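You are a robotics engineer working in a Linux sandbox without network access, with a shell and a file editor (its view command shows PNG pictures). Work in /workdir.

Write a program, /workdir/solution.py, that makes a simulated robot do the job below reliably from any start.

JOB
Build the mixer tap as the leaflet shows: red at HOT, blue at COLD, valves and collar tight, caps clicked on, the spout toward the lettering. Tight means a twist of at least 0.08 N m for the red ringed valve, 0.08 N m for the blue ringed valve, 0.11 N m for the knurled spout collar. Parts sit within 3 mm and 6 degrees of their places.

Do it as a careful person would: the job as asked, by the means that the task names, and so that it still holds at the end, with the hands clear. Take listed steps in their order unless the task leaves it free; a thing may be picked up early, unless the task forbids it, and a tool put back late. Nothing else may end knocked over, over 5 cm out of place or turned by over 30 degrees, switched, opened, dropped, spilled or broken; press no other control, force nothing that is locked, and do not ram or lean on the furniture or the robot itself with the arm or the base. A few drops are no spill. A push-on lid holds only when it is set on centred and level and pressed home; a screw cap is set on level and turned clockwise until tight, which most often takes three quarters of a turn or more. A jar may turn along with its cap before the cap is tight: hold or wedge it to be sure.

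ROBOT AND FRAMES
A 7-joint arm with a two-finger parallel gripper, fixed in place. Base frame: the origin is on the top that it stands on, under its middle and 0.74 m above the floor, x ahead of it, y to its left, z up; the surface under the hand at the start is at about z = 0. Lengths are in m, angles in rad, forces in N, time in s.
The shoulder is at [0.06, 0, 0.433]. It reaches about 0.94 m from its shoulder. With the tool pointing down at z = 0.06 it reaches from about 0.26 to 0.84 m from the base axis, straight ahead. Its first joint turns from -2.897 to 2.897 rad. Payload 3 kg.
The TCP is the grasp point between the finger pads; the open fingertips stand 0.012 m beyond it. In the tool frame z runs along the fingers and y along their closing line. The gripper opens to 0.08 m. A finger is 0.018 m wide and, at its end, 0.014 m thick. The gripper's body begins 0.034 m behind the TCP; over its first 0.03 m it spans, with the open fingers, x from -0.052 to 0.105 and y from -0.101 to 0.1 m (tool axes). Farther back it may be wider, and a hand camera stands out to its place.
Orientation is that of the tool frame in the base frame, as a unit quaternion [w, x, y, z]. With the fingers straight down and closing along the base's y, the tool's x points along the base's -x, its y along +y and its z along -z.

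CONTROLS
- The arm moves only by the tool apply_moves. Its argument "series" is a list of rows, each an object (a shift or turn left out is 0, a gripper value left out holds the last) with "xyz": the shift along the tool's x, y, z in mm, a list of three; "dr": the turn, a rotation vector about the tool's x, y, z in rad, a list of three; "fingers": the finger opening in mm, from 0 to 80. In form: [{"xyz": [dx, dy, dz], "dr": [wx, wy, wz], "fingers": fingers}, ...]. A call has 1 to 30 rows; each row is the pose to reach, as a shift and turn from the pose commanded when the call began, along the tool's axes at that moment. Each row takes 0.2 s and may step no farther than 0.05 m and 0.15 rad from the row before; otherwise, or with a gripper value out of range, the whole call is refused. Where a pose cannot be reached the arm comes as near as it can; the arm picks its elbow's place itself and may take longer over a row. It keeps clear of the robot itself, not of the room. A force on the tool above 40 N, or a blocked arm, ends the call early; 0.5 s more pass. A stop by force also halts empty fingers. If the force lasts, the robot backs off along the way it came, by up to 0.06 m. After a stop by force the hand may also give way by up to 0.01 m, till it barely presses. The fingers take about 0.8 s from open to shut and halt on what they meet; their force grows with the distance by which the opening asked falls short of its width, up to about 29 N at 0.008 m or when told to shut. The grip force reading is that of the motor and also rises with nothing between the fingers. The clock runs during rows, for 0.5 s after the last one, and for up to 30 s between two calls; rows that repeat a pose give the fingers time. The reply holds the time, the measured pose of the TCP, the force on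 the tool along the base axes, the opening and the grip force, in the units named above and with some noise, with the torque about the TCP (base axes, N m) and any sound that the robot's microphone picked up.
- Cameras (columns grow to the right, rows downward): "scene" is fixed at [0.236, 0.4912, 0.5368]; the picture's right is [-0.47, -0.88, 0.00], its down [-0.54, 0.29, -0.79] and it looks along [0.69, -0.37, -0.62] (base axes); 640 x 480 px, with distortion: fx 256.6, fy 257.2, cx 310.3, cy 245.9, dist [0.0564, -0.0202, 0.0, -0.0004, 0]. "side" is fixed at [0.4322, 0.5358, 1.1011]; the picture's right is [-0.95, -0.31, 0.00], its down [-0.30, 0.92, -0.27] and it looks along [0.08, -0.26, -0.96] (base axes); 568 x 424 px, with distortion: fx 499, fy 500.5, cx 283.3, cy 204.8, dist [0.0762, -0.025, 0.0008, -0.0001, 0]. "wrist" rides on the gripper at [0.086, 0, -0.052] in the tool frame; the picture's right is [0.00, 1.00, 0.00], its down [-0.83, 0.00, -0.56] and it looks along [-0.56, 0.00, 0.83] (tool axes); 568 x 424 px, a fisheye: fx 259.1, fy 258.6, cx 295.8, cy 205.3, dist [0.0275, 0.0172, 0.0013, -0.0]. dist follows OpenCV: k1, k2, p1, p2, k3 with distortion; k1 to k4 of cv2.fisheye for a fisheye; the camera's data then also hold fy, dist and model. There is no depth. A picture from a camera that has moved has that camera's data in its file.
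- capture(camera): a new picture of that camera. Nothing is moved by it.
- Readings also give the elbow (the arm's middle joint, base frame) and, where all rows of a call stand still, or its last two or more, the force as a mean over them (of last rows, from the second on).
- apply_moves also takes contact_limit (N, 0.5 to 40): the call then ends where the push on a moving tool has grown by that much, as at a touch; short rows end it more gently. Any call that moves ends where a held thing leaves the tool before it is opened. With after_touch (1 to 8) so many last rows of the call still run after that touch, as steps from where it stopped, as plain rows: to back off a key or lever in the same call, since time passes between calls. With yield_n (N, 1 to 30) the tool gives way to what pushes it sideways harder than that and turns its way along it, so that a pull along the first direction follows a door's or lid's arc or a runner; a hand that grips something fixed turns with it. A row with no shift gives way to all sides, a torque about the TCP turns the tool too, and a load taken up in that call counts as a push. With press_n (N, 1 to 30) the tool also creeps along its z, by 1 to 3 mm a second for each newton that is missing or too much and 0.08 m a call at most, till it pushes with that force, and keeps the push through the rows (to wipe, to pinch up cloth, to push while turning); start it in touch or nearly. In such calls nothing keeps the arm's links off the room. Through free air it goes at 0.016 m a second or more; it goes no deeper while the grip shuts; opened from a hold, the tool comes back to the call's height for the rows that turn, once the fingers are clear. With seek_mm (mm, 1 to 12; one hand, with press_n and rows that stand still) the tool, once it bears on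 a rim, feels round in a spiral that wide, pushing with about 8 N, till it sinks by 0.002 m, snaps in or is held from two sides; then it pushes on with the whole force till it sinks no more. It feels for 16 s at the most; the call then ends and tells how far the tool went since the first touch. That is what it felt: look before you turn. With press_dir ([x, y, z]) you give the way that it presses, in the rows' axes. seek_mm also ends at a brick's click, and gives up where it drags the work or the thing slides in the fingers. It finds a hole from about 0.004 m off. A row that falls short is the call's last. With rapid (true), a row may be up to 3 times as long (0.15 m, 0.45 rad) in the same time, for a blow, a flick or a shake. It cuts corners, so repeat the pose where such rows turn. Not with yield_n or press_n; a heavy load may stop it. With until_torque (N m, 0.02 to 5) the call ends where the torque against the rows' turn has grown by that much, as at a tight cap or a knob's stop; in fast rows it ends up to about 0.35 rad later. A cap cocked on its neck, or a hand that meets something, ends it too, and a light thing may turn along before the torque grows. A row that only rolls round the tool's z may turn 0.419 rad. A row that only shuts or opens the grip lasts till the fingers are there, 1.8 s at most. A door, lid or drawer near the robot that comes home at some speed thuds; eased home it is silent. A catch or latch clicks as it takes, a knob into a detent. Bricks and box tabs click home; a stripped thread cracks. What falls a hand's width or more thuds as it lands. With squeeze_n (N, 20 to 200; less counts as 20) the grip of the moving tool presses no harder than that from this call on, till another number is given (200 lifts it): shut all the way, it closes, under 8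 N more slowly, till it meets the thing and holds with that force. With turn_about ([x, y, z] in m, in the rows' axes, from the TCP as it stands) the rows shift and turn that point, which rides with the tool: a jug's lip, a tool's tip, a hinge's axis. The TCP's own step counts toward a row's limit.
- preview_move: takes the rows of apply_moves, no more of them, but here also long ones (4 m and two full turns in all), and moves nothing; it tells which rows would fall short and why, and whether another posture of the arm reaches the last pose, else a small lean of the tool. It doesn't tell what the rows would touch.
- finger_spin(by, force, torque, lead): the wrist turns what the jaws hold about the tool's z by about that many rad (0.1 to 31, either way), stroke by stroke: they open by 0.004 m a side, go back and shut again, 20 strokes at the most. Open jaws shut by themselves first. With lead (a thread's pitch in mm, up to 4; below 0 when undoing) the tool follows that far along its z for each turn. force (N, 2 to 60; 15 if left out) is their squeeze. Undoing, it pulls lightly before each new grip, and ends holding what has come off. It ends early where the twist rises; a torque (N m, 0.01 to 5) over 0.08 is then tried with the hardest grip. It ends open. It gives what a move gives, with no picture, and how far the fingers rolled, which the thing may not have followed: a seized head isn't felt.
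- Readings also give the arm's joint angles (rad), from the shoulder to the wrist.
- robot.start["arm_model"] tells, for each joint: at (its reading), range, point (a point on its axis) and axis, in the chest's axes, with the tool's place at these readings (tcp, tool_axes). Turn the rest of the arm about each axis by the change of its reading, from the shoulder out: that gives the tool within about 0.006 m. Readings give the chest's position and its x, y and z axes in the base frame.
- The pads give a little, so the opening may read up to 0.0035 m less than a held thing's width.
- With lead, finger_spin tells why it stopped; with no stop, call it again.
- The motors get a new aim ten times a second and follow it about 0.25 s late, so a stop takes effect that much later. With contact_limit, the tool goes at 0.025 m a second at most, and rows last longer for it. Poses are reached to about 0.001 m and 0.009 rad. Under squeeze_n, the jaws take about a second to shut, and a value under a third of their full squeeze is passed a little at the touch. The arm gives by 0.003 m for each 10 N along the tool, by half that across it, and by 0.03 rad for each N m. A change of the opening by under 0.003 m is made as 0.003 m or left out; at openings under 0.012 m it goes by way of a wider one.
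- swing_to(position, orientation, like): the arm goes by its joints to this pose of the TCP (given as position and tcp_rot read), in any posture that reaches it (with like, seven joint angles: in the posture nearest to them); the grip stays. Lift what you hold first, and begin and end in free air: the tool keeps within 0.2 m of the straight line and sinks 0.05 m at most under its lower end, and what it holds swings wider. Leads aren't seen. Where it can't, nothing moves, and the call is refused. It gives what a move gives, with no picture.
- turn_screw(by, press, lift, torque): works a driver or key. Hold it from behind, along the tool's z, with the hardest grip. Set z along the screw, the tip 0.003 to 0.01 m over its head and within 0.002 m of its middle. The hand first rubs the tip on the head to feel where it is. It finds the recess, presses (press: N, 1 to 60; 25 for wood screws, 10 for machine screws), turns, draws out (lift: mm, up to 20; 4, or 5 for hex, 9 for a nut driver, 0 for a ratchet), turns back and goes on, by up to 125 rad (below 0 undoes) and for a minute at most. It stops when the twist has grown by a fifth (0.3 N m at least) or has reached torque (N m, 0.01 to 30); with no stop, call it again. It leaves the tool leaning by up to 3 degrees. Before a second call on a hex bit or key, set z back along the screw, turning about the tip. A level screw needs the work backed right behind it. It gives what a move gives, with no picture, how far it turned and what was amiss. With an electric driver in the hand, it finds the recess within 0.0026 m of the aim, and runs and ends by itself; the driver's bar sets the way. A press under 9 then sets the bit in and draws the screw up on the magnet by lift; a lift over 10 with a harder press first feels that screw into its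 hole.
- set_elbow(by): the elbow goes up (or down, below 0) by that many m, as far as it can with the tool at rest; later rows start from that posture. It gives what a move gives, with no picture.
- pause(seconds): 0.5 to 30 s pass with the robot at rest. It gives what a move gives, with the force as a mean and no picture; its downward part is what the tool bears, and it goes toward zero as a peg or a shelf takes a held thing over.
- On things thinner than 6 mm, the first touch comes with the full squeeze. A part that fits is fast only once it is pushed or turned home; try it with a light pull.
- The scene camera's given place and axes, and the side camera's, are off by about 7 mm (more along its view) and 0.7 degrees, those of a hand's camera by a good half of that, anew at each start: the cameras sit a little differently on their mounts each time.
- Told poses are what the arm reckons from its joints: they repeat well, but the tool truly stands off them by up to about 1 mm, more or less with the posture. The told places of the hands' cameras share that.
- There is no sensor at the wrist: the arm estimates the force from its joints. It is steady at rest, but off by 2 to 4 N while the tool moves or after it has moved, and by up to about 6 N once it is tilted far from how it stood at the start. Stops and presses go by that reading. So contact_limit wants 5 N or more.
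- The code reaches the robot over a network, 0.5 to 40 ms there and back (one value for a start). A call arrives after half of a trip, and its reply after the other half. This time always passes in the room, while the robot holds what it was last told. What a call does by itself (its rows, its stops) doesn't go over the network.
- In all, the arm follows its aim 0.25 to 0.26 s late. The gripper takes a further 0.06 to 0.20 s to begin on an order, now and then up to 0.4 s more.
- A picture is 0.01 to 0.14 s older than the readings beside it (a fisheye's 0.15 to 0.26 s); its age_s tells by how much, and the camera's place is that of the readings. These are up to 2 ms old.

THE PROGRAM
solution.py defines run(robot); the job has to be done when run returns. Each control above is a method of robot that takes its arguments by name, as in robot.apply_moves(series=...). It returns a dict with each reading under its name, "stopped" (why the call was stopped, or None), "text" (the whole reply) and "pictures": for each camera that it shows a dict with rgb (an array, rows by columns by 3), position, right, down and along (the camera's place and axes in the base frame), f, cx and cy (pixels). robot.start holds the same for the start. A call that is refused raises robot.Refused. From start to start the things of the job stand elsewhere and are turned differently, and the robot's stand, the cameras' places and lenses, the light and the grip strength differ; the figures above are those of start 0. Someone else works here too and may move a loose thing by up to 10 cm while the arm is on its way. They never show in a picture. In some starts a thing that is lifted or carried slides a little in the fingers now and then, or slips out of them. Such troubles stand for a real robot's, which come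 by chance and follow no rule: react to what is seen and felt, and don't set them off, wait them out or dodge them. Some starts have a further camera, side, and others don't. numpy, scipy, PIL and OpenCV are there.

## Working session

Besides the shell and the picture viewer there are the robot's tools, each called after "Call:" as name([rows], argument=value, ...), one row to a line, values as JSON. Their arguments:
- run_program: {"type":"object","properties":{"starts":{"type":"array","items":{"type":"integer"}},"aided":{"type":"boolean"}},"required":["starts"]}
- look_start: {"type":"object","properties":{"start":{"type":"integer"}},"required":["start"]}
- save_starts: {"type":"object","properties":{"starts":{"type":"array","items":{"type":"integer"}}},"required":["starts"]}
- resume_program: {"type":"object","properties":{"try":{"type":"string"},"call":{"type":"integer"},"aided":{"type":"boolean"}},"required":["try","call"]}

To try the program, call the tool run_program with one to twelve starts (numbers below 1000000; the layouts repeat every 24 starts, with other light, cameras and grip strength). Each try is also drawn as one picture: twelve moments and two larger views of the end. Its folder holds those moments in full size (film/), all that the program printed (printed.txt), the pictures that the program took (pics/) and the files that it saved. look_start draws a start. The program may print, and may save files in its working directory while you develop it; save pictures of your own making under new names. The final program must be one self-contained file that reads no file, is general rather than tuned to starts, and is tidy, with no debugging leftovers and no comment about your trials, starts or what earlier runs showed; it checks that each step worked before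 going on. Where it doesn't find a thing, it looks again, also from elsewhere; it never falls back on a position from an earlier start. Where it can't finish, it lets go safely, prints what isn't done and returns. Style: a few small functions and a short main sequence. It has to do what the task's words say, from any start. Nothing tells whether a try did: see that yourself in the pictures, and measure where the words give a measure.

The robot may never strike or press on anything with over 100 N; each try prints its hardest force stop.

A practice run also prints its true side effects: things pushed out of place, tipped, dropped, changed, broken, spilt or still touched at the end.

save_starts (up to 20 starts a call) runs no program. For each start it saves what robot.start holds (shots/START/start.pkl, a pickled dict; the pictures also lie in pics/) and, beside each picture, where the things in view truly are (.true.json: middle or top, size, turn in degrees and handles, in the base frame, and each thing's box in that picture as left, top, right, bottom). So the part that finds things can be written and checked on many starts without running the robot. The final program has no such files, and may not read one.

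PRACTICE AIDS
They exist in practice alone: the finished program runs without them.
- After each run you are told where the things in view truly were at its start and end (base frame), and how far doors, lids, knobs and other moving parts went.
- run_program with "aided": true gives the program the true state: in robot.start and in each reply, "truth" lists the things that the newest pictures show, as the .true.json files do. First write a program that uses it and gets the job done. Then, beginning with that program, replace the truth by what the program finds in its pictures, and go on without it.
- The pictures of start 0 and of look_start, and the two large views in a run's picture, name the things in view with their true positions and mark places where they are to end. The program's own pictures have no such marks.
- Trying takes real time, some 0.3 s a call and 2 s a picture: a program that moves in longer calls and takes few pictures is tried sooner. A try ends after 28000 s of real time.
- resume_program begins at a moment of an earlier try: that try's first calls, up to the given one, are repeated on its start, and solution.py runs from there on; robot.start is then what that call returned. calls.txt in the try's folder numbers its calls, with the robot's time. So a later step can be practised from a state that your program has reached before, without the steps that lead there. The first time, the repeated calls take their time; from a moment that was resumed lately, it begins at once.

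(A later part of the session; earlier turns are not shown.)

```bash
cd /workdir; cat src/e_eyes.py
```

```text
class Eyes:
    """Keeps what is known of the room up to date, through the hand's camera."""

    AROUND = [(-270, 120), (-270, -130), (0, -190), (270, -130), (270, 120), (0, 190)]

    def __init__(self, arm, world):
        self.arm, self.world = arm, world
        self.mount, self.green = np.eye(4), table_hue(arm.robot.start["pictures"]["wrist"]["rgb"])
        self.attempts = itertools.cycle(range(3))       # so that no search is like the one before it

    def look(self):
        """A picture from where the hand is, once it is at rest."""
        self.arm.wait()
        data = self.arm.robot.capture(camera="wrist")["pictures"]["wrist"]
        if self.green is None:
            self.green = table_hue(data["rgb"])
        return Picture(data, self.mount, 0 if self.green is None else self.green, self.arm.width)

    def look_at(self, point, range_, **wishes):
        """A list with a picture of a point, or an empty one if the camera can't be brought there."""
        try:
            self.arm.travel(self.world.solid(), best_view(self.arm, self.world, point, range_, **wishes), opening=80)
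        except Trouble:
            return []
        return [self.look()]

    def look_over(self, places, height, range_, attempt=0):
        """Pictures of some places in the tap's frame, from another side with each attempt."""
        points = apply(self.world.tap, np.array([(x, y, height) for x, y in places]))
        return sum((self.look_at(point, range_, heading=2.0 * attempt or None) for point in points), [])

    def tour(self, attempt=0):
        """Pictures of the table all round the tap, farther out with each attempt."""
        spread = 1 + 0.2 * attempt
        return self.look_over([(x * spread, min(y * spread, 190)) for x, y in self.AROUND], 0, 270, attempt)

    def fill_gaps(self, pictures):
        """Some pictures, and further ones of the patches of table that they don't show well."""
        solid = self.world.furniture()
        spots = unseen(pictures, open_spots(self.world, self.arm.shoulder), solid)
        for _ in range(10):
            if not len(spots):
                break
            apart = norm(spots[:, None] - spots, axis=2)
            index = (apart < 120).sum(1).argmax()
            views = self.look_at(spots[index], 270)
            spots, pictures = unseen(views, spots[apart[index] > (30 if views else 120)], solid), pictures + views
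        return pictures

    def find_tap(self):
        """Find the tap roughly, turning the camera every way till it shows."""
        arm, world = self.arm, self.world
        above = pose(arm.tool[:3, 3] * [0.9, 0.9, 0] + 380 * UP)
        for heading in np.pi * np.array([1, 0.5, 0, 1.5, 1.25, 0.75, 0.25, 1.75]):
            world.tap = spot_tap(self.look())
            if world.tap is not None:
                return
            arm.travel(world.solid(), above @ spin(heading) @ leaning(-20), opening=80)
        raise Trouble("the tap is nowhere to be seen")

    def measure_tap(self):
        """Measure the tap's pose and the camera's true seat on the hand; the pictures taken for that."""
        world, pictures = self.world, []
        inward = azimuth(world.tap[:, 3]) + np.pi
        for attempt in range(3):
            world.things = [Thing(SPOUT, world.tap @ pose(SPOUT_HOLE))]
            for x, heading in ((0, -1.6), (-50, -0.2), (50, 1.5), (0, 3.0)):
                point = apply(world.tap, np.array([[x, 20, 40]]))[0]
                pictures += self.look_at(point, 190, heading=inward + heading + 0.5 * attempt)
            with contextlib.suppress(Trouble):
                world.tap, self.mount = calibrate(pictures, world.tap)
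                world.things[0].pose = world.tap @ pose(SPOUT_HOLE)
                for picture in pictures:
                    picture.pose = picture.told @ self.mount
                return pictures
        raise Trouble("the tap does not show clearly")

    def find_all(self):
        """Find the tap, the leaflet and the loose parts."""
        self.find_tap()
        pictures = self.measure_tap()
        for attempt in range(2):
            pictures += self.tour(attempt)
            self.world.leaflet = spot_leaflet(pictures, self.world.tap)
            if self.world.leaflet is not None:
                break
        self.update(pictures)
        if any(self.world.missing(kind) > 0 for kinds in PAINTED.values() for kind in kinds):
            self.update(self.fill_gaps(pictures))

    def correct(self, thing, pictures):
        """Correct a loose thing by those of some pictures that show its place well, or forget it if it is gone."""
        solid, tops = self.world.solid(thing), thing.points[thing.points[:, 2] > thing.middle[2]]
        views = [picture for picture in pictures if picture.shows(tops, solid).mean() > 0.6
                 and norm(picture.eye - thing.middle) < min(1.4 * picture.eye[2], 400)]
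        if views:
            close = min(norm(picture.eye - thing.middle) for picture in views) < 230
            seen = recognise(views, thing, self.world.upset, solid) if close else polish(views, thing, solid)
            print("DBG now", thing.kind.name, thing.rank, "is", seen.kind.name, seen.rank, round(seen.score, 2)) if (seen.kind, seen.rank) != (thing.kind, thing.rank) else 0
            thing.kind, thing.pose, thing.score = seen.kind, seen.pose, seen.score
            if seen.score < LIKELY:
                print("DBG gone", thing.kind.name, np.round(thing.middle), round(seen.score, 2))
                self.world.things.remove(thing)

    def update(self, pictures):
        """Correct the loose things that some pictures show, and add new ones."""
        world = self.world
        for thing in [thing for thing in world.things if not thing.fitted and thing.kind is not SPOUT]:
            self.correct(thing, pictures)
        for thing in sort_out(pictures, world):
            if thing.score > SURE or world.missing(thing.kind) > 0:
                print("DBG new", thing.kind.name, np.round(thing.middle), round(thing.score, 2))
                world.things.append(thing)

    def searches(self, kind):
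        """Look ever harder for a kind of part: below the hand, all over the table, among its likes and on the tap.

        Yields, at first and after each search, the score that a find has to reach from close by.
        """
        world = self.world
        yield SURE
        world.upset.add(kind)
        for least in SURE, LIKELY:
            print("DBG search glance", kind.name)
            self.update(self.look_at(self.arm.tool[:3, 3] * [1, 1, 0], 270))
            yield least
            attempt = next(self.attempts)
            print("DBG search tour", attempt)
            self.update(self.fill_gaps(self.tour(attempt)))
            yield least
            for thing in sum(map(world.loose, sorted(alike(kind), key=world.missing)), []):
                print("DBG search like", thing.kind.name)
                self.inspect(thing)
                yield least
        print("DBG search tops")
        world.things += search_tops(self.look_over(grid((-100, 100), (-45, 90)), 40, 200, attempt), world, kind)
        yield SURE

    def inspect(self, thing):
        """Look at a loose thing from close by, and from a second side if that leaves a doubt."""
        wishes = {"subject": thing, "slant": 0.0 if thing.kind in VALVES else 0.35}
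        first = self.look_at(thing.middle, 150, **wishes)
        self.update(first)
        if thing in self.world.things and (thing.score < SURE + 0.1 or thing.kind in self.world.upset):
            self.update(first + self.look_at(thing.middle, 150, avoid=[view.eye for view in first], **wishes))
        print("DBG found", thing.kind.name, round(thing.score, 2), np.round(thing.middle), thing.rank)

    def refit(self, thing):
        """Correct a thing's pose from where the hand stands; whether it is there, for all that can be seen."""
        picture, solid = self.look(), self.world.solid(thing)
        seen = polish([picture], thing, solid)
        print("DBG refit", thing.kind.name, round(seen.score, 2), np.round(seen.middle - thing.middle, 1))
        if seen.score > LIKELY:
            thing.pose, thing.score = seen.pose, seen.score
        elif picture.shows(thing.points, solid).mean() > 0.5:
            self.update([picture])
            return False
        return True

    def spout_guesses(self):
        """Where the spout may be: where it was, or else where it seems to have fallen."""
        yield from self.world.loose(SPOUT)
        for attempt in range(3):
            yield from spot_spout(self.look_over([(190, 50), (-20, 50)], 170, 250, attempt), self.world)
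            yield from spot_spout(self.tour(attempt), self.world)

    def find_spout(self):
        """The spout, just seen from above and from aside."""
        world = self.world
        for spout in self.spout_guesses():
            world.forget(SPOUT)
            solid, middle = world.solid(), apply(spout.pose, np.array([[50, 0, 120]]))[0]
            world.things.append(spout)
            above = self.look_at(middle, 220, subject=spout)
            avoid = [middle + 180 * UP + side * spout.pose[:3, 0] for side in (-124, 0, 124)]
            for _ in range(2):
                aside = self.look_at(middle, 220, subject=spout, slant=0.6, avoid=avoid)
                seen = polish(above + aside, spout, solid)
                print("DBG spout", round(seen.score, 2), [round(match([p], SPOUT, seen.pose, solid)[0], 2) for p in above + aside], np.round(seen.middle), np.round(seen.middle - spout.middle, 1))
                if min(seen.score, match(aside, SPOUT, seen.pose, solid)[0] + 0.03) > SURE:
                    spout.pose = seen.pose
                    return spout
                avoid += [view.eye for view in aside]
            world.forget(SPOUT)
        raise Trouble("the spout is nowhere to be seen")

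    def spout_in_hand(self, hover):
        """Correct the spout's grasp somewhere near a hover where the bare table is behind its flange."""
        arm, solid = self.arm, self.world.solid()
        shifts = level_shifts(200, 40)
        tools = pose(shifts) @ hover
        spouts = tools @ inv(arm.grasp)
        eyes, flanges = (tools @ CAMERA)[:, :3, 3], (spouts @ lift(30))[:, :3, 3]
        grounds = flanges + (flanges - eyes) * flanges[:, 2:] / (eyes - flanges)[:, 2:]
        costs = arm.costs(solid, tools, arm.width) + tightness(gap(solid, apply(spouts, SPOUT.points)), 20)
        costs += norm(shifts, axis=1) / 100 + (45 - distance(solid, np.linspace(flanges, grounds, 8), 45).min(0)) / 3
        for _ in range(3):
            index = costs.argmin()
            arm.travel(solid, tools[index])
            if self.in_hand(self.look()):
                break
            costs += 10 * (norm(shifts - shifts[index], axis=1) < 60)

    def in_hand(self, picture):
        """Correct the grasp for how the held part sits in the fingers; whether the picture told that."""
        arm, kind = self.arm, self.arm.held.kind
        by_arch = kind is SPOUT and abs(arm.grasp[1, 1]) > 0.7
        if by_arch:
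            score, grasp = spot_flange(picture, arm.tool, arm.grasp)
        else:
            score, grasp = spot_held(picture, kind, arm.tool, arm.grasp, self.world.solid())
        print("DBG hand", round(score, 2), np.round((inv(grasp) - inv(arm.grasp))[:3, 3], 1), np.round(np.degrees(turn_of(inv(grasp) @ arm.grasp)), 1))
        clear = score > (LIKELY if by_arch or shifted(kind, inv(grasp), inv(arm.grasp)) < 3 else SURE)
        if clear:
            arm.grasp = grasp
        return clear

    def aim(self, picture):
        """The shift by which a picture has the tap off its pose; it makes up for the arm's errors in that posture."""
        def lines(view, tap):
            solid = moved(tap @ inv(world.tap), world.solid()) + held
            marks = np.vstack([FIXTURE_LINES] + [apply(place, kind.lines(apply(inv(tap @ place), view.eye[None])[0]))
                                                 for kind, place in parts])
            return marks[view.shows(apply(tap, marks[:, 0]), solid)]

        world, arm = self.world, self.arm
        held = moved(arm.load, arm.held.kind.solid) if arm.held else []
        parts = [(thing.kind, inv(world.tap) @ thing.pose) for thing in world.things if thing.fitted]
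        pivot = pose(arm.tool[:3, 3] * [1, 1, 0] + 70 * UP)
        tap = refine([picture], lines, world.tap, pivot, [1.5, 1.5, 1, 0.002, 0.002, 0.003], (4, 2, 1.5))
        print("DBG aim", np.round((tap @ inv(world.tap) @ pivot - pivot)[:3, 3], 1))
        return pose((tap @ inv(world.tap) @ pivot - pivot)[:3, 3])

    def height_of(self, thing):
        """How far a part stands above the pose that it should have on the tap (infinite if it isn't there)."""
        pictures, solid, heights, scores = [self.look()], self.world.solid(thing), np.arange(-3, 16, 0.5), []
        for picture in pictures:
            scores.append(match([picture], thing.kind, self.aim(picture) @ thing.pose, solid, np.outer(heights, UP),
                                painted=thing.kind in VALVES + CAPS))
            score = np.mean(scores, axis=0)
            height = heights[score.argmax()] if score.max() > LIKELY else np.inf
            print("DBG height", heights[score.argmax()], round(score.max(), 2))
            if height > 1.7 and len(pictures) < 3:
                pictures += self.look_at(thing.middle, 120, subject=thing, slant=0.6,
                                         avoid=[seen.eye for seen in pictures])
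        return height
```

```bash
cd /workdir; cat src/e_see.py
```

```text
# ---------------------------------------------------------------- finding the tap and the leaflet

def tap_lines(picture, tap):
    """The marks of those edges of the tap that a picture should show."""
    return FIXTURE_LINES[picture.shows(apply(tap, FIXTURE_LINES[:, 0]), moved(tap, FIXTURE))]


def shift_tap(picture, tap, reach):
    """How well the tap fits one picture near a guess, and its pose there."""
    marks = tap_lines(picture, tap)
    if len(marks) < 80:
        return 0.0, tap
    shifts = np.vstack([level_shifts(reach, 2) + height * UP for height in np.arange(-12, 13, 4)])
    tap = pose(shifts[picture.edge_match(apply(tap, marks), shifts, 2).argmax()]) @ tap
    tap = refine([picture], tap_lines, tap, tap, [6, 6, 6, 0.01, 0.01, 0.04], (5, 3, 2))
    marks = tap_lines(picture, tap)
    return picture.edge_match(apply(tap, marks), np.zeros((1, 3)))[0] / max(len(marks), 80), tap


def spot_tap(picture):
    """The tap's pose from the red and the blue dot on its plate, or None."""
    dots = [picture.hit(picture.blobs(picture.paint[..., paint] > 0.5, 60, 900), PLATE_TOP) for paint in (RED, BLUE)]
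    guesses = [pose((red + blue) / 2, azimuth(blue - red) * UP) @ pose(-DOTS.mean(0))
               for red, blue in itertools.product(*dots) if abs(norm(blue - red) - norm(DOTS[1] - DOTS[0])) < 15]
    score, tap = likeliest([shift_tap(picture, guess, 6) for guess in guesses], default=(0, None))
    return pose(tap[:3, 3] * [1, 1, 0], azimuth(tap[:, 0]) * UP) if score > 0.4 else None


def calibrate(pictures, tap):
    """The tap's pose and the camera's true seat on the hand, from pictures taken from several sides."""
    def solved(change):
        return tap @ pose((*change[:2], 0), change[2] * UP), pose(change[3:6], change[6:])

    def misses(change):
        place, mount = solved(change)
        return np.concatenate([view(place, picture.told @ mount) for picture, view in views])

    fits = [(picture, *shift_tap(picture, tap, 22)) for picture in pictures]
    views = [(picture, edge_misses(picture, tap_lines(picture, own), own, 1.5))
             for picture, score, own in fits if score > 0.4]
    if len(views) < 3:
        raise Trouble("the tap does not show clearly")
    values, spreads = np.zeros(9), np.array([20, 20, 0.05, 6, 6, 8, 0.01, 0.01, 0.01])
    for scale in (20, 5, 1.5, 0.5):
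        values = adjust(misses, spreads, values, scale)
    return solved(values * spreads)


def spot_leaflet(pictures, tap):
    """The leaflet's pose, or None: it is pale along its foot, with the green table before and beside it."""
    def greenness(points):
        points = points + shifts[:, None]
        return np.max([sample(table, view.project(points)) for table, view in zip(tables, pictures)], axis=0).mean(1)

    def lines(picture, place):
        return edges[picture.shows(apply(place, edges[:, 0]), moved(tap, FIXTURE))]

    xs, depths = np.linspace(-200, 200, 21), np.linspace(5, 50, 5)
    pale = apply(LEAFLET_LEAN, np.vstack([grid(xs, [0], [6]), grid([-204, 204], [0], depths)]))
    green = np.vstack([grid(xs, [-6], [0]), grid([-218, 218], depths - 5, [0])])
    edges = apply(LEAFLET_LEAN, np.vstack([stroke((-210, 0, 0), (210, 0, 0), 6)]
                                          + [stroke((x, 0, 0), (x, 0, 120), 6) for x in (-210, 210)]))
    shifts = grid(np.arange(-420, 221, 6), np.arange(165, 310, 5), [0]) @ tap[:3, :3].T
    tables = [picture.paint[..., GREEN] * picture.bare(moved(tap, FIXTURE)) for picture in pictures]
    options = []
    for place in tap @ spin(np.arange(-0.4, 0.41, 0.04)):
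        scores = (1 - greenness(apply(place, pale))) * greenness(apply(place, green))
        options.append((scores.max(), pose(shifts[scores.argmax()]) @ place))
    score, place = likeliest(options)
    return refine(pictures, lines, place, place, [8, 8, 0, 0, 0, 0.03], (6, 4, 2)) if score > 0.4 else None


# ---------------------------------------------------------------- finding the parts

SURE, LIKELY = 0.42, 0.25         # scores of a match


def rests(kind, upset):
    """The poses in which a part may rest on a level top, each with a point on its axis that it may be noticed by."""
    if kind in VALVES:
        flat, propped = (pointing((0, 0, 10.5), (np.cos(up), 0, np.sin(up)), UP) for up in (0, 0.6))
        lying = (flat, 36), (propped, 36), (flat, 3)
        return [(pose(), 36)] + [(turn @ rest, height) for rest, height in lying for turn in spins(24)]
    return [(turn @ kind.resting(tilt), kind.height / 2 if tilt else kind.height - 4)
            for tilt in kind.tilts if kind in upset or not tilt
            for turn in spins(24)[:24 if tilt == 90 else 6 if kind is HANDLE else 1]]


def polish(pictures, thing, solid):
    """The thing's pose fitted to the edges in some pictures, with its score there."""
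    kind = thing.kind
    pictures = [picture for picture in pictures if picture.shows(thing.points[::5]).mean() > 0.4]
    if not pictures:
        return Thing(kind, thing.pose)
    if kind is SPOUT and thing.upright:
        places = thing.pose @ spin(np.arange(-0.3, 0.31, 0.02))
        pivot = place = hunt(pictures, kind, places, solid, level_shifts(2, 1)).pose
        spreads = [1, 1, 1, 0.015, 0.03, 0.03]
    else:
        place = hunt(pictures, kind, [thing.pose], solid, level_shifts(4, 1.5)).pose
        propped = kind in VALVES and thing.lies and abs(place[2, 2]) > 0.1
        pivot = pointing(Thing(kind, place).middle, UP, place[:3, 2 if thing.lies else 0])
        spreads = [3, 3, 3 * propped, 0, 0.2 * propped, 0.15 * (thing.lies or kind.symmetry < 24)]
    place = refine(pictures, lambda picture, at: visible_lines(picture, kind, at, solid), place, pivot, spreads)
    return Thing(kind, place, score=match(pictures, kind, place, solid)[0],
                 marks=max(len(visible_lines(picture, kind, place, solid)) for picture in pictures))


def identify(pictures, picture, spot, level, kinds, upset, solid, reach=8):
    """The parts that may explain what one of some pictures shows at a spot, if they rest at some level."""
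    options, pixel = [], picture.project(spot)
    for kind in kinds:
        for rest, height in rests(kind, upset):
            point = apply(rest, height * UP[None])[0]
            place = pose(picture.hit(pixel, point[2] + level) - point) @ rest
            in_sight = picture.shows(apply(place, height * UP[None]), solid)[0]
            if in_sight and distance(solid, apply(place, kind.points)).min() > 1 - reach:
                options.append(hunt([picture], kind, [place], solid, level_shifts(reach, 2)))
    options = sorted(options, key=lambda thing: -thing.score)[:6 if set(kinds) & upset else 3]
    options = [polish(pictures, thing, solid) for thing in options if thing.score > 0.15]
    return [thing for thing in options if distance(solid, thing.points).min() > (-8 if thing.kind in VALVES else -4)]


def recognise(pictures, thing, upset, solid):
    """What some close pictures show in the place of a thing: the thing itself, or one that it was mistaken for."""
    options, level = [polish(pictures, thing, solid)], thing.points[:, 2].min()
    if thing.kind not in VALVES and level < RACK_TOP + 5:
        kinds = [kind for kind in alike(thing.kind) if kind not in VALVES]
        others = identify(pictures, pictures[-1], options[0].middle, level, kinds, upset, solid)
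        options += [other for other in others if other.score > SURE and other.merit > options[0].merit + 0.015]
    return max(options, key=lambda option: option.merit)


def patches(pictures, paint, solid):
    """The spots at which some pictures show a part's worth of a paint, with those pictures, the best seen first."""
    found = []
    for picture in pictures:
        if paint == PLAIN:
            pixels = picture.blobs(blur((1 - picture.paint[..., GREEN]) * picture.bare(solid), 1.5) > 0.5, 200, 3000)
        else:
            pixels = picture.blobs(picture.paint[..., paint] > 0.5, 20, 900)
        found += [(spot, picture) for spot in picture.hit(pixels, 12)
                  if norm(spot - picture.eye) < 1.7 * picture.eye[2]]
    return sorted(found, key=lambda patch: norm((patch[0] - patch[1].eye) * [2, 2, 1]))


def overlap(one, other):
    axis = np.outer(np.linspace(0.1, 0.9, 7) * one.kind.height, UP)
    return distance(other.solid, apply(one.pose, axis)).min() < 1


def distinct(options, known):
    """Of some rival readings, the likely ones that overlap neither a better one nor a known thing."""
    things = []
    for thing in sorted(options, key=lambda thing: -thing.merit):
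        if thing.score > LIKELY and not any(overlap(thing, other) for other in things + known):
            things.append(thing)
    return things


def sort_out(pictures, world):
    """The parts that some pictures show besides the known ones, the surest first."""
    solid = world.solid()
    options = [Thing(kind, place, score=match(pictures, kind, place, solid)[0])
               for kind in VALVES for place in world.tap @ pose(RACK_HOLES)]
    for paint, kinds in PAINTED.items():
        tried = []
        for spot, picture in patches(pictures, paint, solid):
            sure = sum((thing.solid for thing in options if thing.score > SURE), [])
            explained = hidden(sure, spot[None] - 8 * UP, picture.eye)[0]
            if not explained and sum(norm(spot - old) < 10 for old in tried) < 2:
                found = identify(pictures, picture, spot, 0, kinds, world.upset, solid)
                options += found
                tried += [spot] * bool(found)
    return distinct(options, world.things)


def search_tops(pictures, world, kind):
    """A list with the part of a kind that lies on the tap's plate, body or rack, if there is one."""
    solid, options = world.solid(), []
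    tops = [grid(np.arange(-140, 141, 35), (-47, 47), [PLATE_TOP]), grid((-140, 140), [0], [PLATE_TOP]),
            grid((-45, 45), [0], [50]), grid(np.arange(-50, 171, 36), [135], [RACK_TOP])]
    for top in apply(world.tap, np.vstack(tops)):
        views = [picture for picture in pictures if picture.shows(top[None] + 10 * UP, solid)[0]]
        if views:
            picture = min(views, key=lambda view: norm(view.eye - top))
            options += identify(pictures, picture, top + 10 * UP, top[2], [kind], world.upset, solid, reach=24)
    return [thing for thing in distinct(options, world.things)[:1] if thing.score > SURE + 0.1]


def open_spots(world, shoulder):
    """The spots of the table where a part may lie within the arm's reach, open to the sky."""
    spots = apply(world.tap, grid(np.arange(-540, 541, 20), np.arange(-340, 301, 20), [10]))
    room = distance(world.furniture(), spots + np.outer([0, 75, 150], UP)[:, None]).min(0)
    return spots[(room > 14) & (norm((spots - shoulder)[:, :2], axis=1) < 880)]


def unseen(pictures, spots, solid):
    """Those of some spots that no picture shows well: from steeply above, and well within its frame."""
    for picture in pictures:
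        rims = (spots + 25 * spins(4)[:, None, :3, 0]).reshape(-1, 3)
        seen = picture.shows(rims).reshape(4, -1).all(0) & picture.shows(spots, solid)
        spots = spots[~seen | (norm(spots - picture.eye, axis=1) > 1.55 * picture.eye[2])]
    return spots


def green_map(pictures, spots, solid):
    """How green some pictures show each of a grid of spots; near pictures count most."""
    flat = spots.reshape(-1, 3)
    weights = [picture.shows(flat, solid) * (200 / norm(flat - picture.eye, axis=1)) ** 4 for picture in pictures]
    greens = [sample(picture.paint[..., GREEN], picture.project(spots)).ravel() for picture in pictures]
    green = (np.multiply(weights, greens).sum(0) + 1e-4) / (np.sum(weights, axis=0) + 3e-4)
    return green.reshape(spots.shape[:2]).astype(np.float32)


def fallen_spouts(pictures, world):
    """The likeliest readings of the spout lying flat, where it is not green along its middle but green beside it."""
    def greenness(points):
        return np.mean([np.roll(green, -cell, (0, 1)) for cell in np.round(points[:, :2] / 4).astype(int)], axis=0)

    xs, ys = np.arange(-800, 800, 4), np.arange(-700, 600, 4)
    spots = grid(xs, ys, [0])
    green = green_map(pictures, apply(world.tap, spots + 15 * UP).reshape(len(xs), -1, 3), world.solid())
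    marks = np.vstack([stroke(a, b, 20) for a, b in zip(SPOUT_PATH, SPOUT_PATH[1:])])
    across = np.cross(marks[:, 1] - marks[:, 0], (0, 1, 0))
    across *= 24 / norm(across, axis=1, keepdims=True)
    options = []
    for turn, side in itertools.product(spins(60), (-1, 1)):
        rest = turn @ pose(14 * UP, (0, np.radians(91), 0)) @ spin(side * np.pi / 2)
        left, middle, right = (greenness(apply(rest, marks[:, 0] + offset * across)) for offset in (-1, 0, 1))
        scores = left * right * (1 - middle) ** 2
        place = world.tap @ pose(spots[scores.argmax()]) @ rest
        if scores.max() > 0.1 and distance(world.solid(), apply(place, marks[:, 0])).min() > 0:
            options.append(Thing(SPOUT, place, score=scores.max()))
    return sorted(options, key=lambda spout: -spout.score)[:3]


def spot_spout(pictures, world):
    """The spout as some pictures may show it: standing in the rack or the tap, or lying on the table."""
    solid = world.solid()
    standing = [hunt(pictures, SPOUT, world.tap @ pose(hole) @ spins(48) @ SPOUT_SAG, solid, level_shifts(3, 3), 3)
                for hole in (SPOUT_HOLE, SPOUT_SEAT)]
    lying = [polish(pictures, spout, solid) for spout in fallen_spouts(pictures, world)]
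    options = [polish(pictures, spout, solid) for spout in standing] + sorted(lying, key=lambda spout: spout.score)[-1:]
    print("DBG spouts", [round(spout.score, 2) for spout in options])
    return sorted((spout for spout in options if spout.score > SURE - 0.04), key=lambda spout: -spout.score)


def spot_flange(picture, tool, grasp):
    """How clearly the held spout's flange stands out before a plain ground, and the grasp that it then hangs by."""
    def lines(view, at):
        marks = visible_lines(view, SPOUT, at, [])
        return marks[marks[:, 0, 2] < 43]

    rim, place = spins(48)[:, :3, 0], tool @ inv(grasp)
    rim = rim[picture.shows(apply(place, 14 * rim + 31 * UP), moved(place, SPOUT.solid))]
    if not len(rim):
        return 0.0, grasp
    turns = grid(np.arange(-0.07, 0.071, 0.002), np.arange(-0.27, 0.271, 0.003), [0])
    places = tool @ pose(turn=turns) @ inv(grasp)
    bands = np.log([sample(picture.tone, picture.project(apply(places, radius * rim + 31 * UP))) + 15
                    for radius in (12.5, 14.5, 16.5, 18.5)])
    inside, _, outside, beyond = np.minimum(norm(bands - bands[1], axis=-1), 0.3).mean(-1)
    scores = inside - outside - beyond / 2 - 0.1 * norm(turns, axis=1)
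    place = refine([picture], lines, places[scores.argmax()], tool, [0, 0, 0, 0.01, 0.01, 0], (1.5, 1.5))
    return scores.max() / 0.3, inv(place) @ tool


def spot_held(picture, kind, tool, grasp, solid):
    """How well a held part matches near the grasp last known, and the grasp by which it then sits in the fingers."""
    shifts = grid(np.arange(-9, 9.1, 0.75), (-1, 0, 1), np.arange(-9, 12.1, 0.75)) @ tool[:3, :3].T
    doubts = 0.03 * np.log1p(norm(shifts, axis=1)) + 0.008 * norm(shifts[:, :2], axis=1)     # it slides up or down
    options, painted = [], kind in VALVES + CAPS
    for tilt in np.arange(-4, 5) * (0.02 if kind is SPOUT else 0.08):
        place = tool @ pose(turn=(0, tilt, 0)) @ inv(grasp)
        scores = match([picture], kind, place, solid, shifts, painted=painted)
        scores -= doubts + 0.15 * np.sqrt(abs(tilt))
        options.append((scores.max(), pose(shifts[scores.argmax()]) @ place))
    place = refine([picture], lambda view, at: visible_lines(view, kind, at, solid), likeliest(options)[1], tool,
                   [1, 1, 1, 0.01, 0.015, 0.01])
    return match([picture], kind, place, solid, painted=painted)[0], inv(place) @ tool
```

```bash
cd /workdir; cat src/d_plan.py; cat tmp/st.py
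```

```text
# ---------------------------------------------------------------- choosing grasps and views

@dataclass
class Reach:
    """A way for the hand to get at a part or at its place."""
    cost: float = np.inf
    grasp: Grasp = None
    tool: np.ndarray = None
    hover: np.ndarray = None
    opening: float = 0.0


def free_grasps(solid, parts, grasps):
    """Of some grasps on a part at each of some poses, those that leave the shut hand free: tool poses and grasps."""
    tools = np.array([parts @ grasp.tool for grasp in grasps]).reshape(-1, 4, 4)
    owners = np.repeat(grasps, len(parts))
    kept = np.flatnonzero(apply(tools, PALM_POINTS[::3])[..., 2].min(1) > 2)
    shut = apply(tools[kept], finger_points(np.array([grasp.width for grasp in owners[kept]])))
    kept = kept[(shut[..., 2].min(1) > 1.5) & (distance(solid, shut, 1).min(1) > -0.5)]
    return tools[kept], owners[kept]


def best_opening(solid, tools, width):
    """How far to open the fingers round a width, to pass through some tool poses: the cost and the opening."""
    openings = np.minimum(width + np.array([16, 9, 5]), 80)
    gaps = distance(solid, apply(tools[:, None], finger_points(openings)), 6).min((0, 2))
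    return cheapest(zip(tightness(gaps, 6) + [0, 0.7, 1.5], openings))


def best_reach(arm, solid, thing, grasps, rise=55.0, straight=False, turns=None, then=lambda grasp: 0.0):
    """The best way to get at a thing among all else that is solid, with one of some grasps.

    The hand comes from straight above or, unless straight is set, along its fingers.
    What a grasp will cost later on is told by then(grasp).
    """
    tools, grasps = free_grasps(solid, thing.pose @ spins(turns or thing.kind.symmetry), grasps)
    best, then = Reach(), functools.lru_cache(None)(then)
    if not len(tools):
        return best
    joints, costs = arm.postures(tools)
    costs += 0.12 * abs(joints - arm.joints).max(1) + [grasp.cost for grasp in grasps]
    floors = costs + tightness(arm.body_gap(solid + thing.solid, tools, joints), 12)
    for index in itertools.takewhile(lambda index: floors[index] < best.cost, np.argsort(floors)):
        tool, grasp = tools[index], grasps[index]
        for way in [UP] if straight or tool[2, 2] < -0.99 else [UP, -tool[:3, 2]]:
            path = pose(np.outer([0, 0.1, 0.25, 0.45, 0.7, 1], rise * way))
            tight, opening = best_opening(solid, path @ tool, grasp.width)
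            if floors[index] + tight >= best.cost:
                continue
            body = arm.body_gap(solid + thing.solid, path @ tool, np.tile(joints[index], (len(path), 1))).min()
            load = distance(solid, apply(path, thing.points), 1).min(1)
            cost = costs[index] + tight + tightness(body, 12)
            comes_free = straight or load.min() > min(load[0], 0) - 2.5
            if comes_free and cost < best.cost and cost + then(grasp) < best.cost:
                best = Reach(cost + then(grasp), grasp, tool, path[-1] @ tool, opening)
    return best


def landing(kind, grasp):
    """How best to set a held part on the table: the cost, the rest that it falls into and its pose when let go."""
    facing = spin(-azimuth(-grasp.tool[:3, 2]))
    hand = apply(facing @ grasp.tool, np.vstack([finger_points(grasp.width), PALM_POINTS]))
    options = []
    for (rank, tilt), error in itertools.product(enumerate(kind.tilts), (0, -4, 4, -8, 8, -12, 12)):
        place = kind.resting(tilt + error)
        drop = max(3 - apply(place, hand)[:, 2].min(), 0)
        if drop < 4:
            cost = 20 * rank + abs(error) / 4 + drop
            options.append((cost, kind.resting(tilt) @ facing, lift(drop) @ place @ facing))
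    return cheapest(options, default=(np.inf, None, None))


def best_spot(arm, world, then):
    """Where best to lay the held part down: the reach, and the part as it will lie.

    What it will cost to grip it there is told by then(thing).
    """
    kind, solid, grasp = arm.held.kind, world.solid(), Grasp(arm.grasp, arm.width + 1.5)
    _, rest, release = landing(kind, grasp)
    spots = apply(world.tap, grid(np.arange(-280, 281, 40), np.arange(-200, 81, 40), [0]))
    room = distance(solid, spots + 10 * UP, 110)
    order = np.argsort(abs(norm((spots - arm.shoulder)[:, :2], axis=1) - 480) / 5 - room)
    options = []
    for spot, turn in itertools.product([] if rest is None else spots[order[:4]], spins(8)):
        reach = best_reach(arm, solid, Thing(kind, pose(spot) @ turn @ release), [grasp], 45, straight=True, turns=1)
        if reach.grasp:
            laid = Thing(kind, pose(spot) @ turn @ rest)
            options.append((reach.cost + min(then(laid), 50), reach, laid))
            if len(options) >= 6 and cheapest(options)[0] < 6:
                break
    if not options:
        raise Trouble(f"there is no room to put the {kind.name} down")
    return cheapest(options)[1:]


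def fingertip_reaches(arm, solid, top, hollow):
    """The easiest tool poses that set the shut fingertips on a point, their own costs, and those with the room's."""
    rolls, pitches = np.radians((0, -10, 10, -20, 20, -30, 30)), np.radians(np.arange(-63, 43, 7))
    choices = grid(rolls, pitches, (0, -5, 5), (0, -9, 9))
    roll, pitch, x, y = choices[(choices[:, 0] == 0) | (choices[:, 2:] == 0).all(1)].T
    lowest = np.column_stack([9 * np.sign(pitch), 14 * np.sign(roll) + y, 12 + 0 * x])
    tips = pose(np.outer(x, (1, 0, 0)), np.column_stack([roll, pitch, 0 * roll])) @ leaning(0) @ pose(-lowest)
    extra = 4 * (roll ** 2 + pitch ** 2) + 0.4 * (roll != 0) + 0.4 * (pitch != 0) + abs(x) / 5 + abs(y) / 15
    extra += 10 * hollow * (lowest[:, 1] != 0)      # a single fingertip may wedge in the hole
    tools, extra = (pose(top) @ spins(24)[:, None] @ tips).reshape(-1, 4, 4), np.tile(extra, 24)
    costs = extra + arm.costs(solid, tools, 0)
    tools, extra, costs = (values[np.argsort(costs)[:200]] for values in (tools, extra, costs))
    costs = np.maximum(costs, extra + arm.costs(solid, lift(40) @ tools, 0))
    order = np.argsort(costs)[:min(np.isfinite(costs).sum(), 50)]
    return tools[order], extra[order], costs[order]


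def free_slides(arm, solid, thing, top):
    """The slides that a thing is free to make, the likeliest first: its way, the room that it gains, and the risk."""
    twists = (0, -0.2, 0.2, -0.4, 0.4) if thing.lies else (0,)
    moves = grid(np.arange(16) * np.pi / 8, (0, 12, 25, 45, 70, 100), twists)
    heading, length, twist = moves[(moves[:, 1] > 0) | (moves[:, 0] == 0)].T
    shifts = spin(heading)[:, :3, 0] * length[:, None]
    shares = np.linspace(0, 1, 10)[:, None, None]
    paths = pose(top + shares * shifts, shares * np.outer(twist, UP)) @ pose(-top)
    gaps = distance(solid, apply(paths, thing.points), 3).min(-1)
    around = apply(paths[-1], np.vstack([thing.points[::9], top + np.outer([40, 70, 100], UP).repeat(8, axis=0)]))
    gains = np.sqrt(np.maximum(distance(solid, around, 110), 0)).mean(1)
    gains -= np.maximum(norm((top + shifts - arm.shoulder)[:, :2], axis=1) - 680, 0) / 40
    gains -= gains[0] + length / 400 + abs(twist) / 10
    risks = norm(np.cross(shifts, thing.pose[:3, 2]), axis=1) / 25 * (thing.kind in VALVES)     # a hexagon may tip up
    free = np.flatnonzero((gaps.min(0) > min(gaps[0, 0], 1) - 1) & (length + abs(twist) > 0))
    return [(paths[:, k], gains[k], risks[k]) for k in sorted(free, key=lambda k: risks[k] / 3 - gains[k])]


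def best_slide(arm, solid, thing, then):
    """The best way to slide a thing nearer or out of a corner under the fingertips: its cost, reach and move.

    What it will cost to grip the thing afterward is told by then(thing).
    """
    top = apply(thing.pose, (27 if thing.kind in VALVES else thing.kind.height / 2) * UP[None])[0]
    top[2] = thing.points[norm((thing.points - top)[:, :2], axis=1) < 25, 2].max() - 0.8 * (thing.kind in VALVES)
    tools, extra, at_start = fingertip_reaches(arm, solid, top, hollow=thing.kind in (COLLAR, BUSH))
    options = []
    for path, gain, risk in free_slides(arm, solid, thing, top)[:80] if len(tools) else []:
        costs = np.max([at_start] + [extra + arm.costs(solid, step @ tools, 0) for step in path[3::3]], axis=0)
        if np.isfinite(costs.min()):
            after = min(then(Thing(thing.kind, path[-1] @ thing.pose)), 20 if gain > 0.1 else np.inf)
            reach = Reach(tool=tools[costs.argmin()], hover=lift(40) @ tools[costs.argmin()])
            options.append((costs.min() + after + risk + 0.1 * len(options), reach, path[-1]))
            if cheapest(options)[0] < 4 + len(options) / 2:
                break
    return cheapest(options, default=(np.inf, None, None))


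def best_rake(arm, solid, thing, grasp):
    """The best way to draw a thing nearer with the held spout's foot: the cost, the first tool pose and the move."""
    tilts = np.tile(np.arange(-0.6, 0.61, 0.15), 16)
    slants = spins(16).repeat(9, axis=0) @ pose(turn=np.outer(tilts, (1, 0, 0)))
    options = []
    for turn in (0, -0.4, 0.4, -0.8, 0.8):
        way = spin(azimuth(arm.shoulder - thing.middle) + turn)[:3, 0]
        behind = ((thing.middle - thing.points) @ way).max() + thing.middle[2] + 16
        spouts = pose(thing.middle * [1, 1, 0] - behind * way + 9 * UP) @ slants
        path = pose(np.outer([0, 40, 80], way))
        costs = 12 * tilts ** 2 + 2 * abs(turn) + tightness(distance(solid, apply(path[1:], thing.points)).min(), 10)
        costs += np.max([arm.costs(solid, step @ spouts @ grasp, 22) for step in (lift(50), *path)], axis=0)
        costs += tightness(distance(solid, apply(path[:, None] @ spouts, SPOUT.points[::3])).min((0, 2)), 10)
        options.append((costs.min(), spouts[costs.argmin()] @ grasp, path[-1]))
        if costs.min() < 5:
            break
    return cheapest(options)


def viewpoints(arm, point, range_, avoid=(), heading=None, slant=0.0):
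    """Tool poses whose camera sees a point, their postures, and how far each is from what is wished.

    The wishes: a range, eyes to keep away from, a heading for the hand, and a slant off straight above.
    """
    yaw, lean, aside, far = grid(np.arange(16) * np.pi / 8, (-0.5, -0.25, 0, 0.25), (0.1, 0.35, 0.6), (1, 1.4, 1.9)).T
    offsets = np.column_stack([np.sin(aside), 0 * aside, np.cos(aside)]) * (range_ * far)[:, None]
    tools = pose(point) @ spin(yaw) @ pose(offsets, np.outer(lean, (0, 1, 0))) @ leaning(0) @ pose(-CAMERA[:3, 3])
    joints, costs = arm.postures(tools)
    costs += 0.3 * abs(joints - arm.joints).max(1) + 3 * lean ** 2 + np.where(aside + lean > 0.7, np.inf, 0)
    costs += (2 + 20 * slant) * (aside - slant) ** 2 + 4 * (far - 1)
    if heading is not None:
        costs += 4 * (1 - np.cos(yaw - heading))
    for eye in avoid:
        costs += 8 * np.maximum(1 - norm((tools @ CAMERA)[:, :3, 3] - eye, axis=1) / (0.7 * range_), 0)
    return tools, joints, costs


def best_view(arm, world, point, range_, subject=None, **wishes):
    """The best tool pose from which to see a point, or a thing that is there."""
    tools, joints, costs = viewpoints(arm, point, range_, **wishes)
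    solid, others, best = world.solid(), world.solid(subject), (np.inf, None)
    marks = point[None] if subject is None else subject.points[::5]
    for index in itertools.takewhile(lambda index: costs[index] < best[0], np.argsort(costs)):
        tool = tools[index]
        if min(arm.body_gap(solid, tool[None], joints[[index]])[0], gap(solid, apply(tool, finger_points(80)))) > 15:
            covered = hidden(others, marks + 2 * UP, (tool @ CAMERA)[:3, 3]).mean()
            best = cheapest([best, (costs[index] + 12 * covered, tool)])
    if best[1] is None:
        raise Trouble("there is no place to look from")
    return best[1]
from vt import *
import vt, glob, re
vt.load_src('e_see','e_eyes','f_job'); from vt import *
KIND={k.name:k for k in NAMES.values()}
def pose_of(t):
    p=np.array(t['centre'])*1000; a=np.radians(t['yaw']); k=NAMES.get(t['name'])
    if k is SPOUT: return pose([*p[:2],t['foot_top_z'][0]*1000+1],(a-np.pi/2)*UP)@pose((-56,0,0))
    if t['tilt']>30:
        u=np.radians(t['tilt']); d=np.array([np.sin(a)*np.sin(u),-np.cos(a)*np.sin(u),np.cos(u)]); return pointing(p-k.height/2*d,d,UP)
    return pose([*p[:2],t['foot_top_z'][0]*1000],a*UP)
class Run:
    def __init__(s,name):
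        s.dir=sorted(glob.glob(f'/workdir/runs/*{name}'))[-1]; s.start=int(s.dir.split('start')[-1])
        s.log=pickle.load(open(s.dir+'/log.pkl','rb'))
        f=[x for x in sorted(glob.glob(s.dir+'/pics/*wrist.png'),key=lambda x:int(x.split('/')[-1].split('_')[0])) if not x.split('/')[-1].startswith('000')]
        s.files=f[-len(s.log):] if len(f)>=len(s.log) else f+[None]*(len(s.log)-len(f))
    def pic(s,k):
        st=s.log[k]['state']; return Picture(vis.load(s.files[k]),st['mount'],st['green'],st['width'])
    def fitter(s,k):
        st=s.log[k]['state']
        start=pickle.load(open(s.dir+'/start.pkl','rb')) if glob.glob(s.dir+'/start.pkl') else pickle.load(open(f'/workdir/shots/{s.start%24}/start.pkl','rb'))
        F=Fitter.__new__(Fitter); F.robot=types.SimpleNamespace(start=start); F.arm=a=Arm(F.robot); F.world=w=World()
        F.eyes=E=Eyes.__new__(Eyes); E.arm,E.world,E.mount,E.green=a,w,st['mount'],st['green']
        w.tap,w.leaflet=st['tap'],st['leaflet']; w.things=[Thing(KIND[n],p,f,sc) for n,p,f,sc in st['things']]
        a.tool,a.joints,a.width,a.grasp=st['tool'],st['joints'],st['width'],st['grasp']
        if st['held']: a.held=Thing(KIND[st['held']],a.load); a.held_width=a.width
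        return F
    def truth(s,k): return {t['name']:t for t in s.log[k]['truth'] or []}
def desc(r):
    return 'inf' if not r.grasp else f"{r.cost:.1f}(w{r.grasp.width:.0f} o{r.opening:.0f} t{np.degrees(np.arccos(min(1,-r.tool[2,2]))):.0f})"
STEP={str(s):s for g in STAGES for s in g}
```

```bash
cd /workdir; cat src/e_pic.py; cat runs/070_start261/pics/1000_wrist.json
```

```text
# ---------------------------------------------------------------- reading pictures

def ramp(value, low, high):
    return np.clip((value - low) / (high - low), 0, 1)


def blur(image, sigma):
    return cv2.GaussianBlur(image, (0, 0), sigma)


def sample(image, pixels):
    pixels = pixels.astype(np.float32)
    return cv2.remap(image, pixels[..., 0], pixels[..., 1], cv2.INTER_LINEAR)


def hues(rgb):
    """The logarithms of red and of blue over green."""
    image = blur(rgb.astype(np.float32), 0.8) + 4
    return np.log(image[..., [0, 2]] / image[..., 1:2])


def paint_shares(rgb, green):
    """How much each pixel looks like each paint, going by its hue beside that of the green table."""
    red, blue = np.moveaxis(hues(rgb) - green, -1, 0)
    off_plain = np.minimum(np.hypot(red - 0.26, blue - 0.1), np.hypot(red - 0.16, blue - 0.23))
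    return np.stack([ramp(np.hypot(red, blue), 0.19, 0.09), ramp(off_plain, 0.2, 0.1),
                     ramp(red + 0.5 * np.minimum(blue, 0), 0.55, 0.85), ramp(blue - red, 0.15, 0.4),
                     ramp(-blue, 0.3, 0.5) * ramp(red, 0.1, 0.3) * ramp(red, 1.0, 0.8)], axis=-1)


def table_hue(rgb):
    """The hue of the green table in a picture, or None if too little of it shows."""
    hue = hues(rgb)
    red, blue = hue[..., 0], hue[..., 1]
    green = (red < -0.1) & (blue < -0.02) & (red + blue < -0.22) & (abs(red - blue) < 0.25)
    return np.median(hue[green], axis=0) if green.mean() > 0.05 else None


class Picture:
    """A picture of the hand's camera, with maps of its paints and of the directions of its edges."""

    def __init__(self, data, mount, green, width):
        self.focus, self.centre = np.array([data["f"], data["fy"]]), np.array([data["cx"], data["cy"]])
        self.bend = [*data["dist"][3::-1], 1]
        self.told = pointing(1000 * np.array(data["position"]), data["along"], data["right"])
        self.pose = self.told @ mount
        jaw = moved(pose((0, width / 2, 0)), box(-12, 12, -0.5, 17, -10, 14) + box(-13, 13, 0, 30, -34, -10))
        self.hand = moved(self.told @ inv(CAMERA), jaw + moved(spin(np.pi), jaw) + box(-40, 28, -110, 110, -60, -30))
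        self.tone = blur(data["rgb"].astype(np.float32), 0.7)
        self.paint = paint_shares(data["rgb"], green)
        dy, dx = np.gradient(np.log(self.tone + 15), axis=(0, 1))
        energy = (dx ** 2 + dy ** 2).sum(-1, keepdims=True) + 0.05 ** 2
        self.grain = np.stack([(dx ** 2 - dy ** 2).sum(-1), 2 * (dx * dy).sum(-1)], axis=-1) / energy

    @property
    def eye(self):
        return self.pose[:3, 3]

    def project(self, points, camera=None):
        """The pixels of some points, through the fisheye lens."""
        camera = self.pose if camera is None else camera
        local = (points - camera[:3, 3]) @ camera[:3, :3]
        off_axis = norm(local[..., :2], axis=-1, keepdims=True) + 1e-9
        angle = np.arctan2(off_axis, local[..., 2:])
        bent = angle * np.polyval(self.bend, angle ** 2)
        return local[..., :2] * bent / off_axis * self.focus + self.centre

    def hit(self, pixels, height):
        """Where the rays of some pixels meet a level plane."""
        flat = (np.array(pixels, float) - self.centre) / self.focus
        bent = angle = norm(flat, axis=-1, keepdims=True) + 1e-9
        for _ in range(6):
            angle = bent / np.polyval(self.bend, angle ** 2)
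        rays = np.concatenate([flat / bent * np.sin(angle), np.cos(angle)], axis=-1) @ self.pose[:3, :3].T
        return self.eye + rays * (height - self.eye[2]) / np.minimum(rays[..., 2:], -0.02)

    def shows(self, points, solid=()):
        """Which points lie in the picture, with neither the hand nor a solid in front."""
        pixels = self.project(points)
        size = np.array(self.tone.shape[1::-1])
        inside = ((pixels > 4) & (pixels < size - 5)).all(-1) & (norm(pixels - size / 2, axis=-1) < 0.47 * size[0])
        if inside.any():
            inside[inside] = ~hidden(self.hand + list(solid), points[inside], self.eye)
        return inside

    def normals(self, marks):
        """The pixels of some marks, and the directions across them there."""
        pixels = self.project(marks)
        along = pixels[:, 1] - pixels[:, 0]
        return pixels[:, 0], along[:, ::-1] * [1, -1] / (norm(along, axis=1, keepdims=True) + 1e-12)

    def edge_match(self, marks, shifts, spread=1.0):
        """For each shift of some marks, how many of them lie on edges that run their way."""
        x, y = self.normals(marks)[1].T
        grain = sample(blur(self.grain, spread), self.project(marks[:, 0] + shifts[:, None]))
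        return (grain * np.column_stack([x * x - y * y, 2 * x * y])).sum((1, 2))

    def edges_near(self, marks, reach):
        """The nearest clear edge across each mark: where it is, its normal, and whether there is one."""
        pixels, normals = self.normals(marks)
        steps = np.arange(-reach - 1, reach + 1.01, 0.25)
        tones = sample(self.tone, pixels[:, None] + steps[:, None] * normals[:, None])
        slopes, steps = norm(tones[:, 4:] - tones[:, :-4], axis=2), steps[2:-2]
        peak = np.clip(np.argmax(slopes * np.exp(-0.5 * (steps / reach) ** 2), axis=1), 2, len(steps) - 3)
        before, top, after = (slopes[np.arange(len(peak)), peak + k] for k in (-2, 0, 2))
        offset = steps[peak] + 0.5 * np.clip(0.5 * (before - after) / (before - 2 * top + after - 1e-6), -1, 1)
        return pixels + offset[:, None] * normals, normals, (top > 5) & (top > 0.97 * np.maximum(before, after))

    def blobs(self, mask, smallest, largest):
        """The middles of a mask's patches that have about a part's size (mm^2)."""
        _, _, stats, middles = cv2.connectedComponentsWithStats(mask.astype(np.uint8))
        spots = self.hit(middles[1:], 10)
        areas = stats[1:, cv2.CC_STAT_AREA] * (norm(spots - self.eye, axis=1) / self.focus[0]) ** 2
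        return middles[1:][(areas > smallest) & (areas < largest) & (stats[1:, cv2.CC_STAT_AREA] > 5)]

    def bare(self, solid):
        """The mask of the pixels that see the table's plane past the hand and a solid."""
        height, width = self.tone.shape[:2]
        spots = self.hit(np.mgrid[1:width:3, 1:height:3].T, 0)
        free = self.shows(spots.reshape(-1, 3), solid).reshape(spots.shape[:2])
        return cv2.resize(cv2.erode(free.astype(np.uint8), None), (width, height), interpolation=cv2.INTER_NEAREST) > 0


def visible_lines(picture, kind, place, solid):
    """The marks of those edges of a part that a picture should show."""
    marks = kind.lines(apply(inv(place), picture.eye[None])[0])
    return marks[picture.shows(apply(place, marks[:, 0]), solid + moved(place, kind.solid))]


def visible_dabs(picture, kind, place, solid):
    """The points of a part at which a picture should show its own paints, and those paints."""
    dabs, normals = apply(place, kind.dabs), kind.normals @ place[:3, :3].T
    sight = (picture.eye - dabs) / norm(picture.eye - dabs, axis=1, keepdims=True)
    facing = (normals * sight).sum(1)
    mirrors_table = kind.chrome & (2 * facing * normals[:, 2] - sight[:, 2] < 0.3)
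    seen = (facing > 0.35) & ~mirrors_table & picture.shows(dabs, solid + moved(place, kind.solid))
    return dabs[seen], kind.paints[seen]


def match(pictures, kind, place, solid, shifts=np.zeros((1, 3)), spread=1.0, painted=True):
    """How well a part, shifted from a pose in each of several ways, fits the pictures' edges and paints (0 to 1)."""
    edges, marked = np.zeros(len(shifts)), 12.0
    hits, dabbed = np.zeros((5, len(shifts))), np.zeros(5)
    for picture in pictures:
        marks = apply(place, visible_lines(picture, kind, place, solid))
        if not len(marks):
            continue
        weight = (150 / max(norm(picture.eye - place[:3, 3]), 150)) ** 2
        edges += weight * picture.edge_match(marks, shifts, spread)
        marked += weight * len(marks)
        dabs, paints = visible_dabs(picture, kind, place, solid)
        for paint in set(paints):
            points = dabs[paints == paint] + shifts[:, None]
            hits[paint] += weight * sample(picture.paint[..., paint], picture.project(points)).sum(1)
            dabbed[paint] += weight * points.shape[1]
    shares = [(hits[paint] + 0.5 * kind.chrome) / (dabbed[paint] + 1) for paint in set(kind.paints)]
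    if not painted or kind is SPOUT:
        shares = [0.8]
    return np.sqrt(np.maximum(edges / marked, 0) * np.prod(shares, axis=0) ** (1 / len(shares)))


def hunt(pictures, kind, places, solid, shifts, spread=1.5):
    """The best match among some poses and shifts of a part."""
    best = Thing(kind, places[0])
    for place in places:
        scores = match(pictures, kind, place, solid, shifts, spread)
        if scores.max() > best.score:
            best = Thing(kind, pose(shifts[scores.argmax()]) @ place, score=scores.max())
    return best


def adjust(misses, spreads, values, scale):
    """Least squares that shrug off misses beyond a scale (pixels); each value is expected within its spread of 0."""
    for _ in range(3):
        miss = misses(values * spreads)
        slopes = np.array([misses((values + 1e-3 * unit) * spreads) - miss for unit in np.eye(len(values))]) / 1e-3
        weighted = slopes / (1 + (miss / scale) ** 2)
        values = values - np.linalg.solve(weighted @ slopes.T + np.eye(len(values)), weighted @ miss + values)
    return values


def edge_misses(picture, marks, place, reach):
    """A function of a thing's and the camera's pose: how far its marks lie from the edges found near them."""
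    if not len(marks):
        return lambda *_: np.empty(0)
    found, normals, clear = picture.edges_near(apply(place, marks), reach)
    points, found, normals = marks[clear, 0], found[clear], normals[clear]
    return lambda new, camera=None: ((picture.project(apply(new, points), camera) - found) * normals).sum(1)


def refine(pictures, lines, place, pivot, spreads, reaches=(3, 2, 1.5)):
    """Shift and turn a pose about a pivot's axes till the marks that lines(picture, pose) gives lie on edges."""
    def placed(change):
        return pivot @ pose(change[:3], change[3:]) @ inv(pivot) @ place

    def misses(change):
        return np.concatenate([view(placed(change)) for view in views])

    values, spreads = np.zeros(6), np.array(spreads, float)
    for reach in reaches:
        now = placed(values * spreads)
        views = [edge_misses(picture, lines(picture, now), now, reach) for picture in pictures]
        values = adjust(misses, spreads, values, reach / 3)
    return placed(values * spreads)
{"position": [0.7059, 0.2227, 0.2398], "right": [0.9253, 0.3794, 0.0018], "down": [0.3113, -0.7621, 0.5677], "along": [0.2167, -0.5247, -0.8232], "f": 259.1, "cx": 295.8, "cy": 205.3, "fy": 258.6, "dist": [0.0275, 0.0172, 0.0013, -0.0], "model": "fisheye", "age_s": 0.185}
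```

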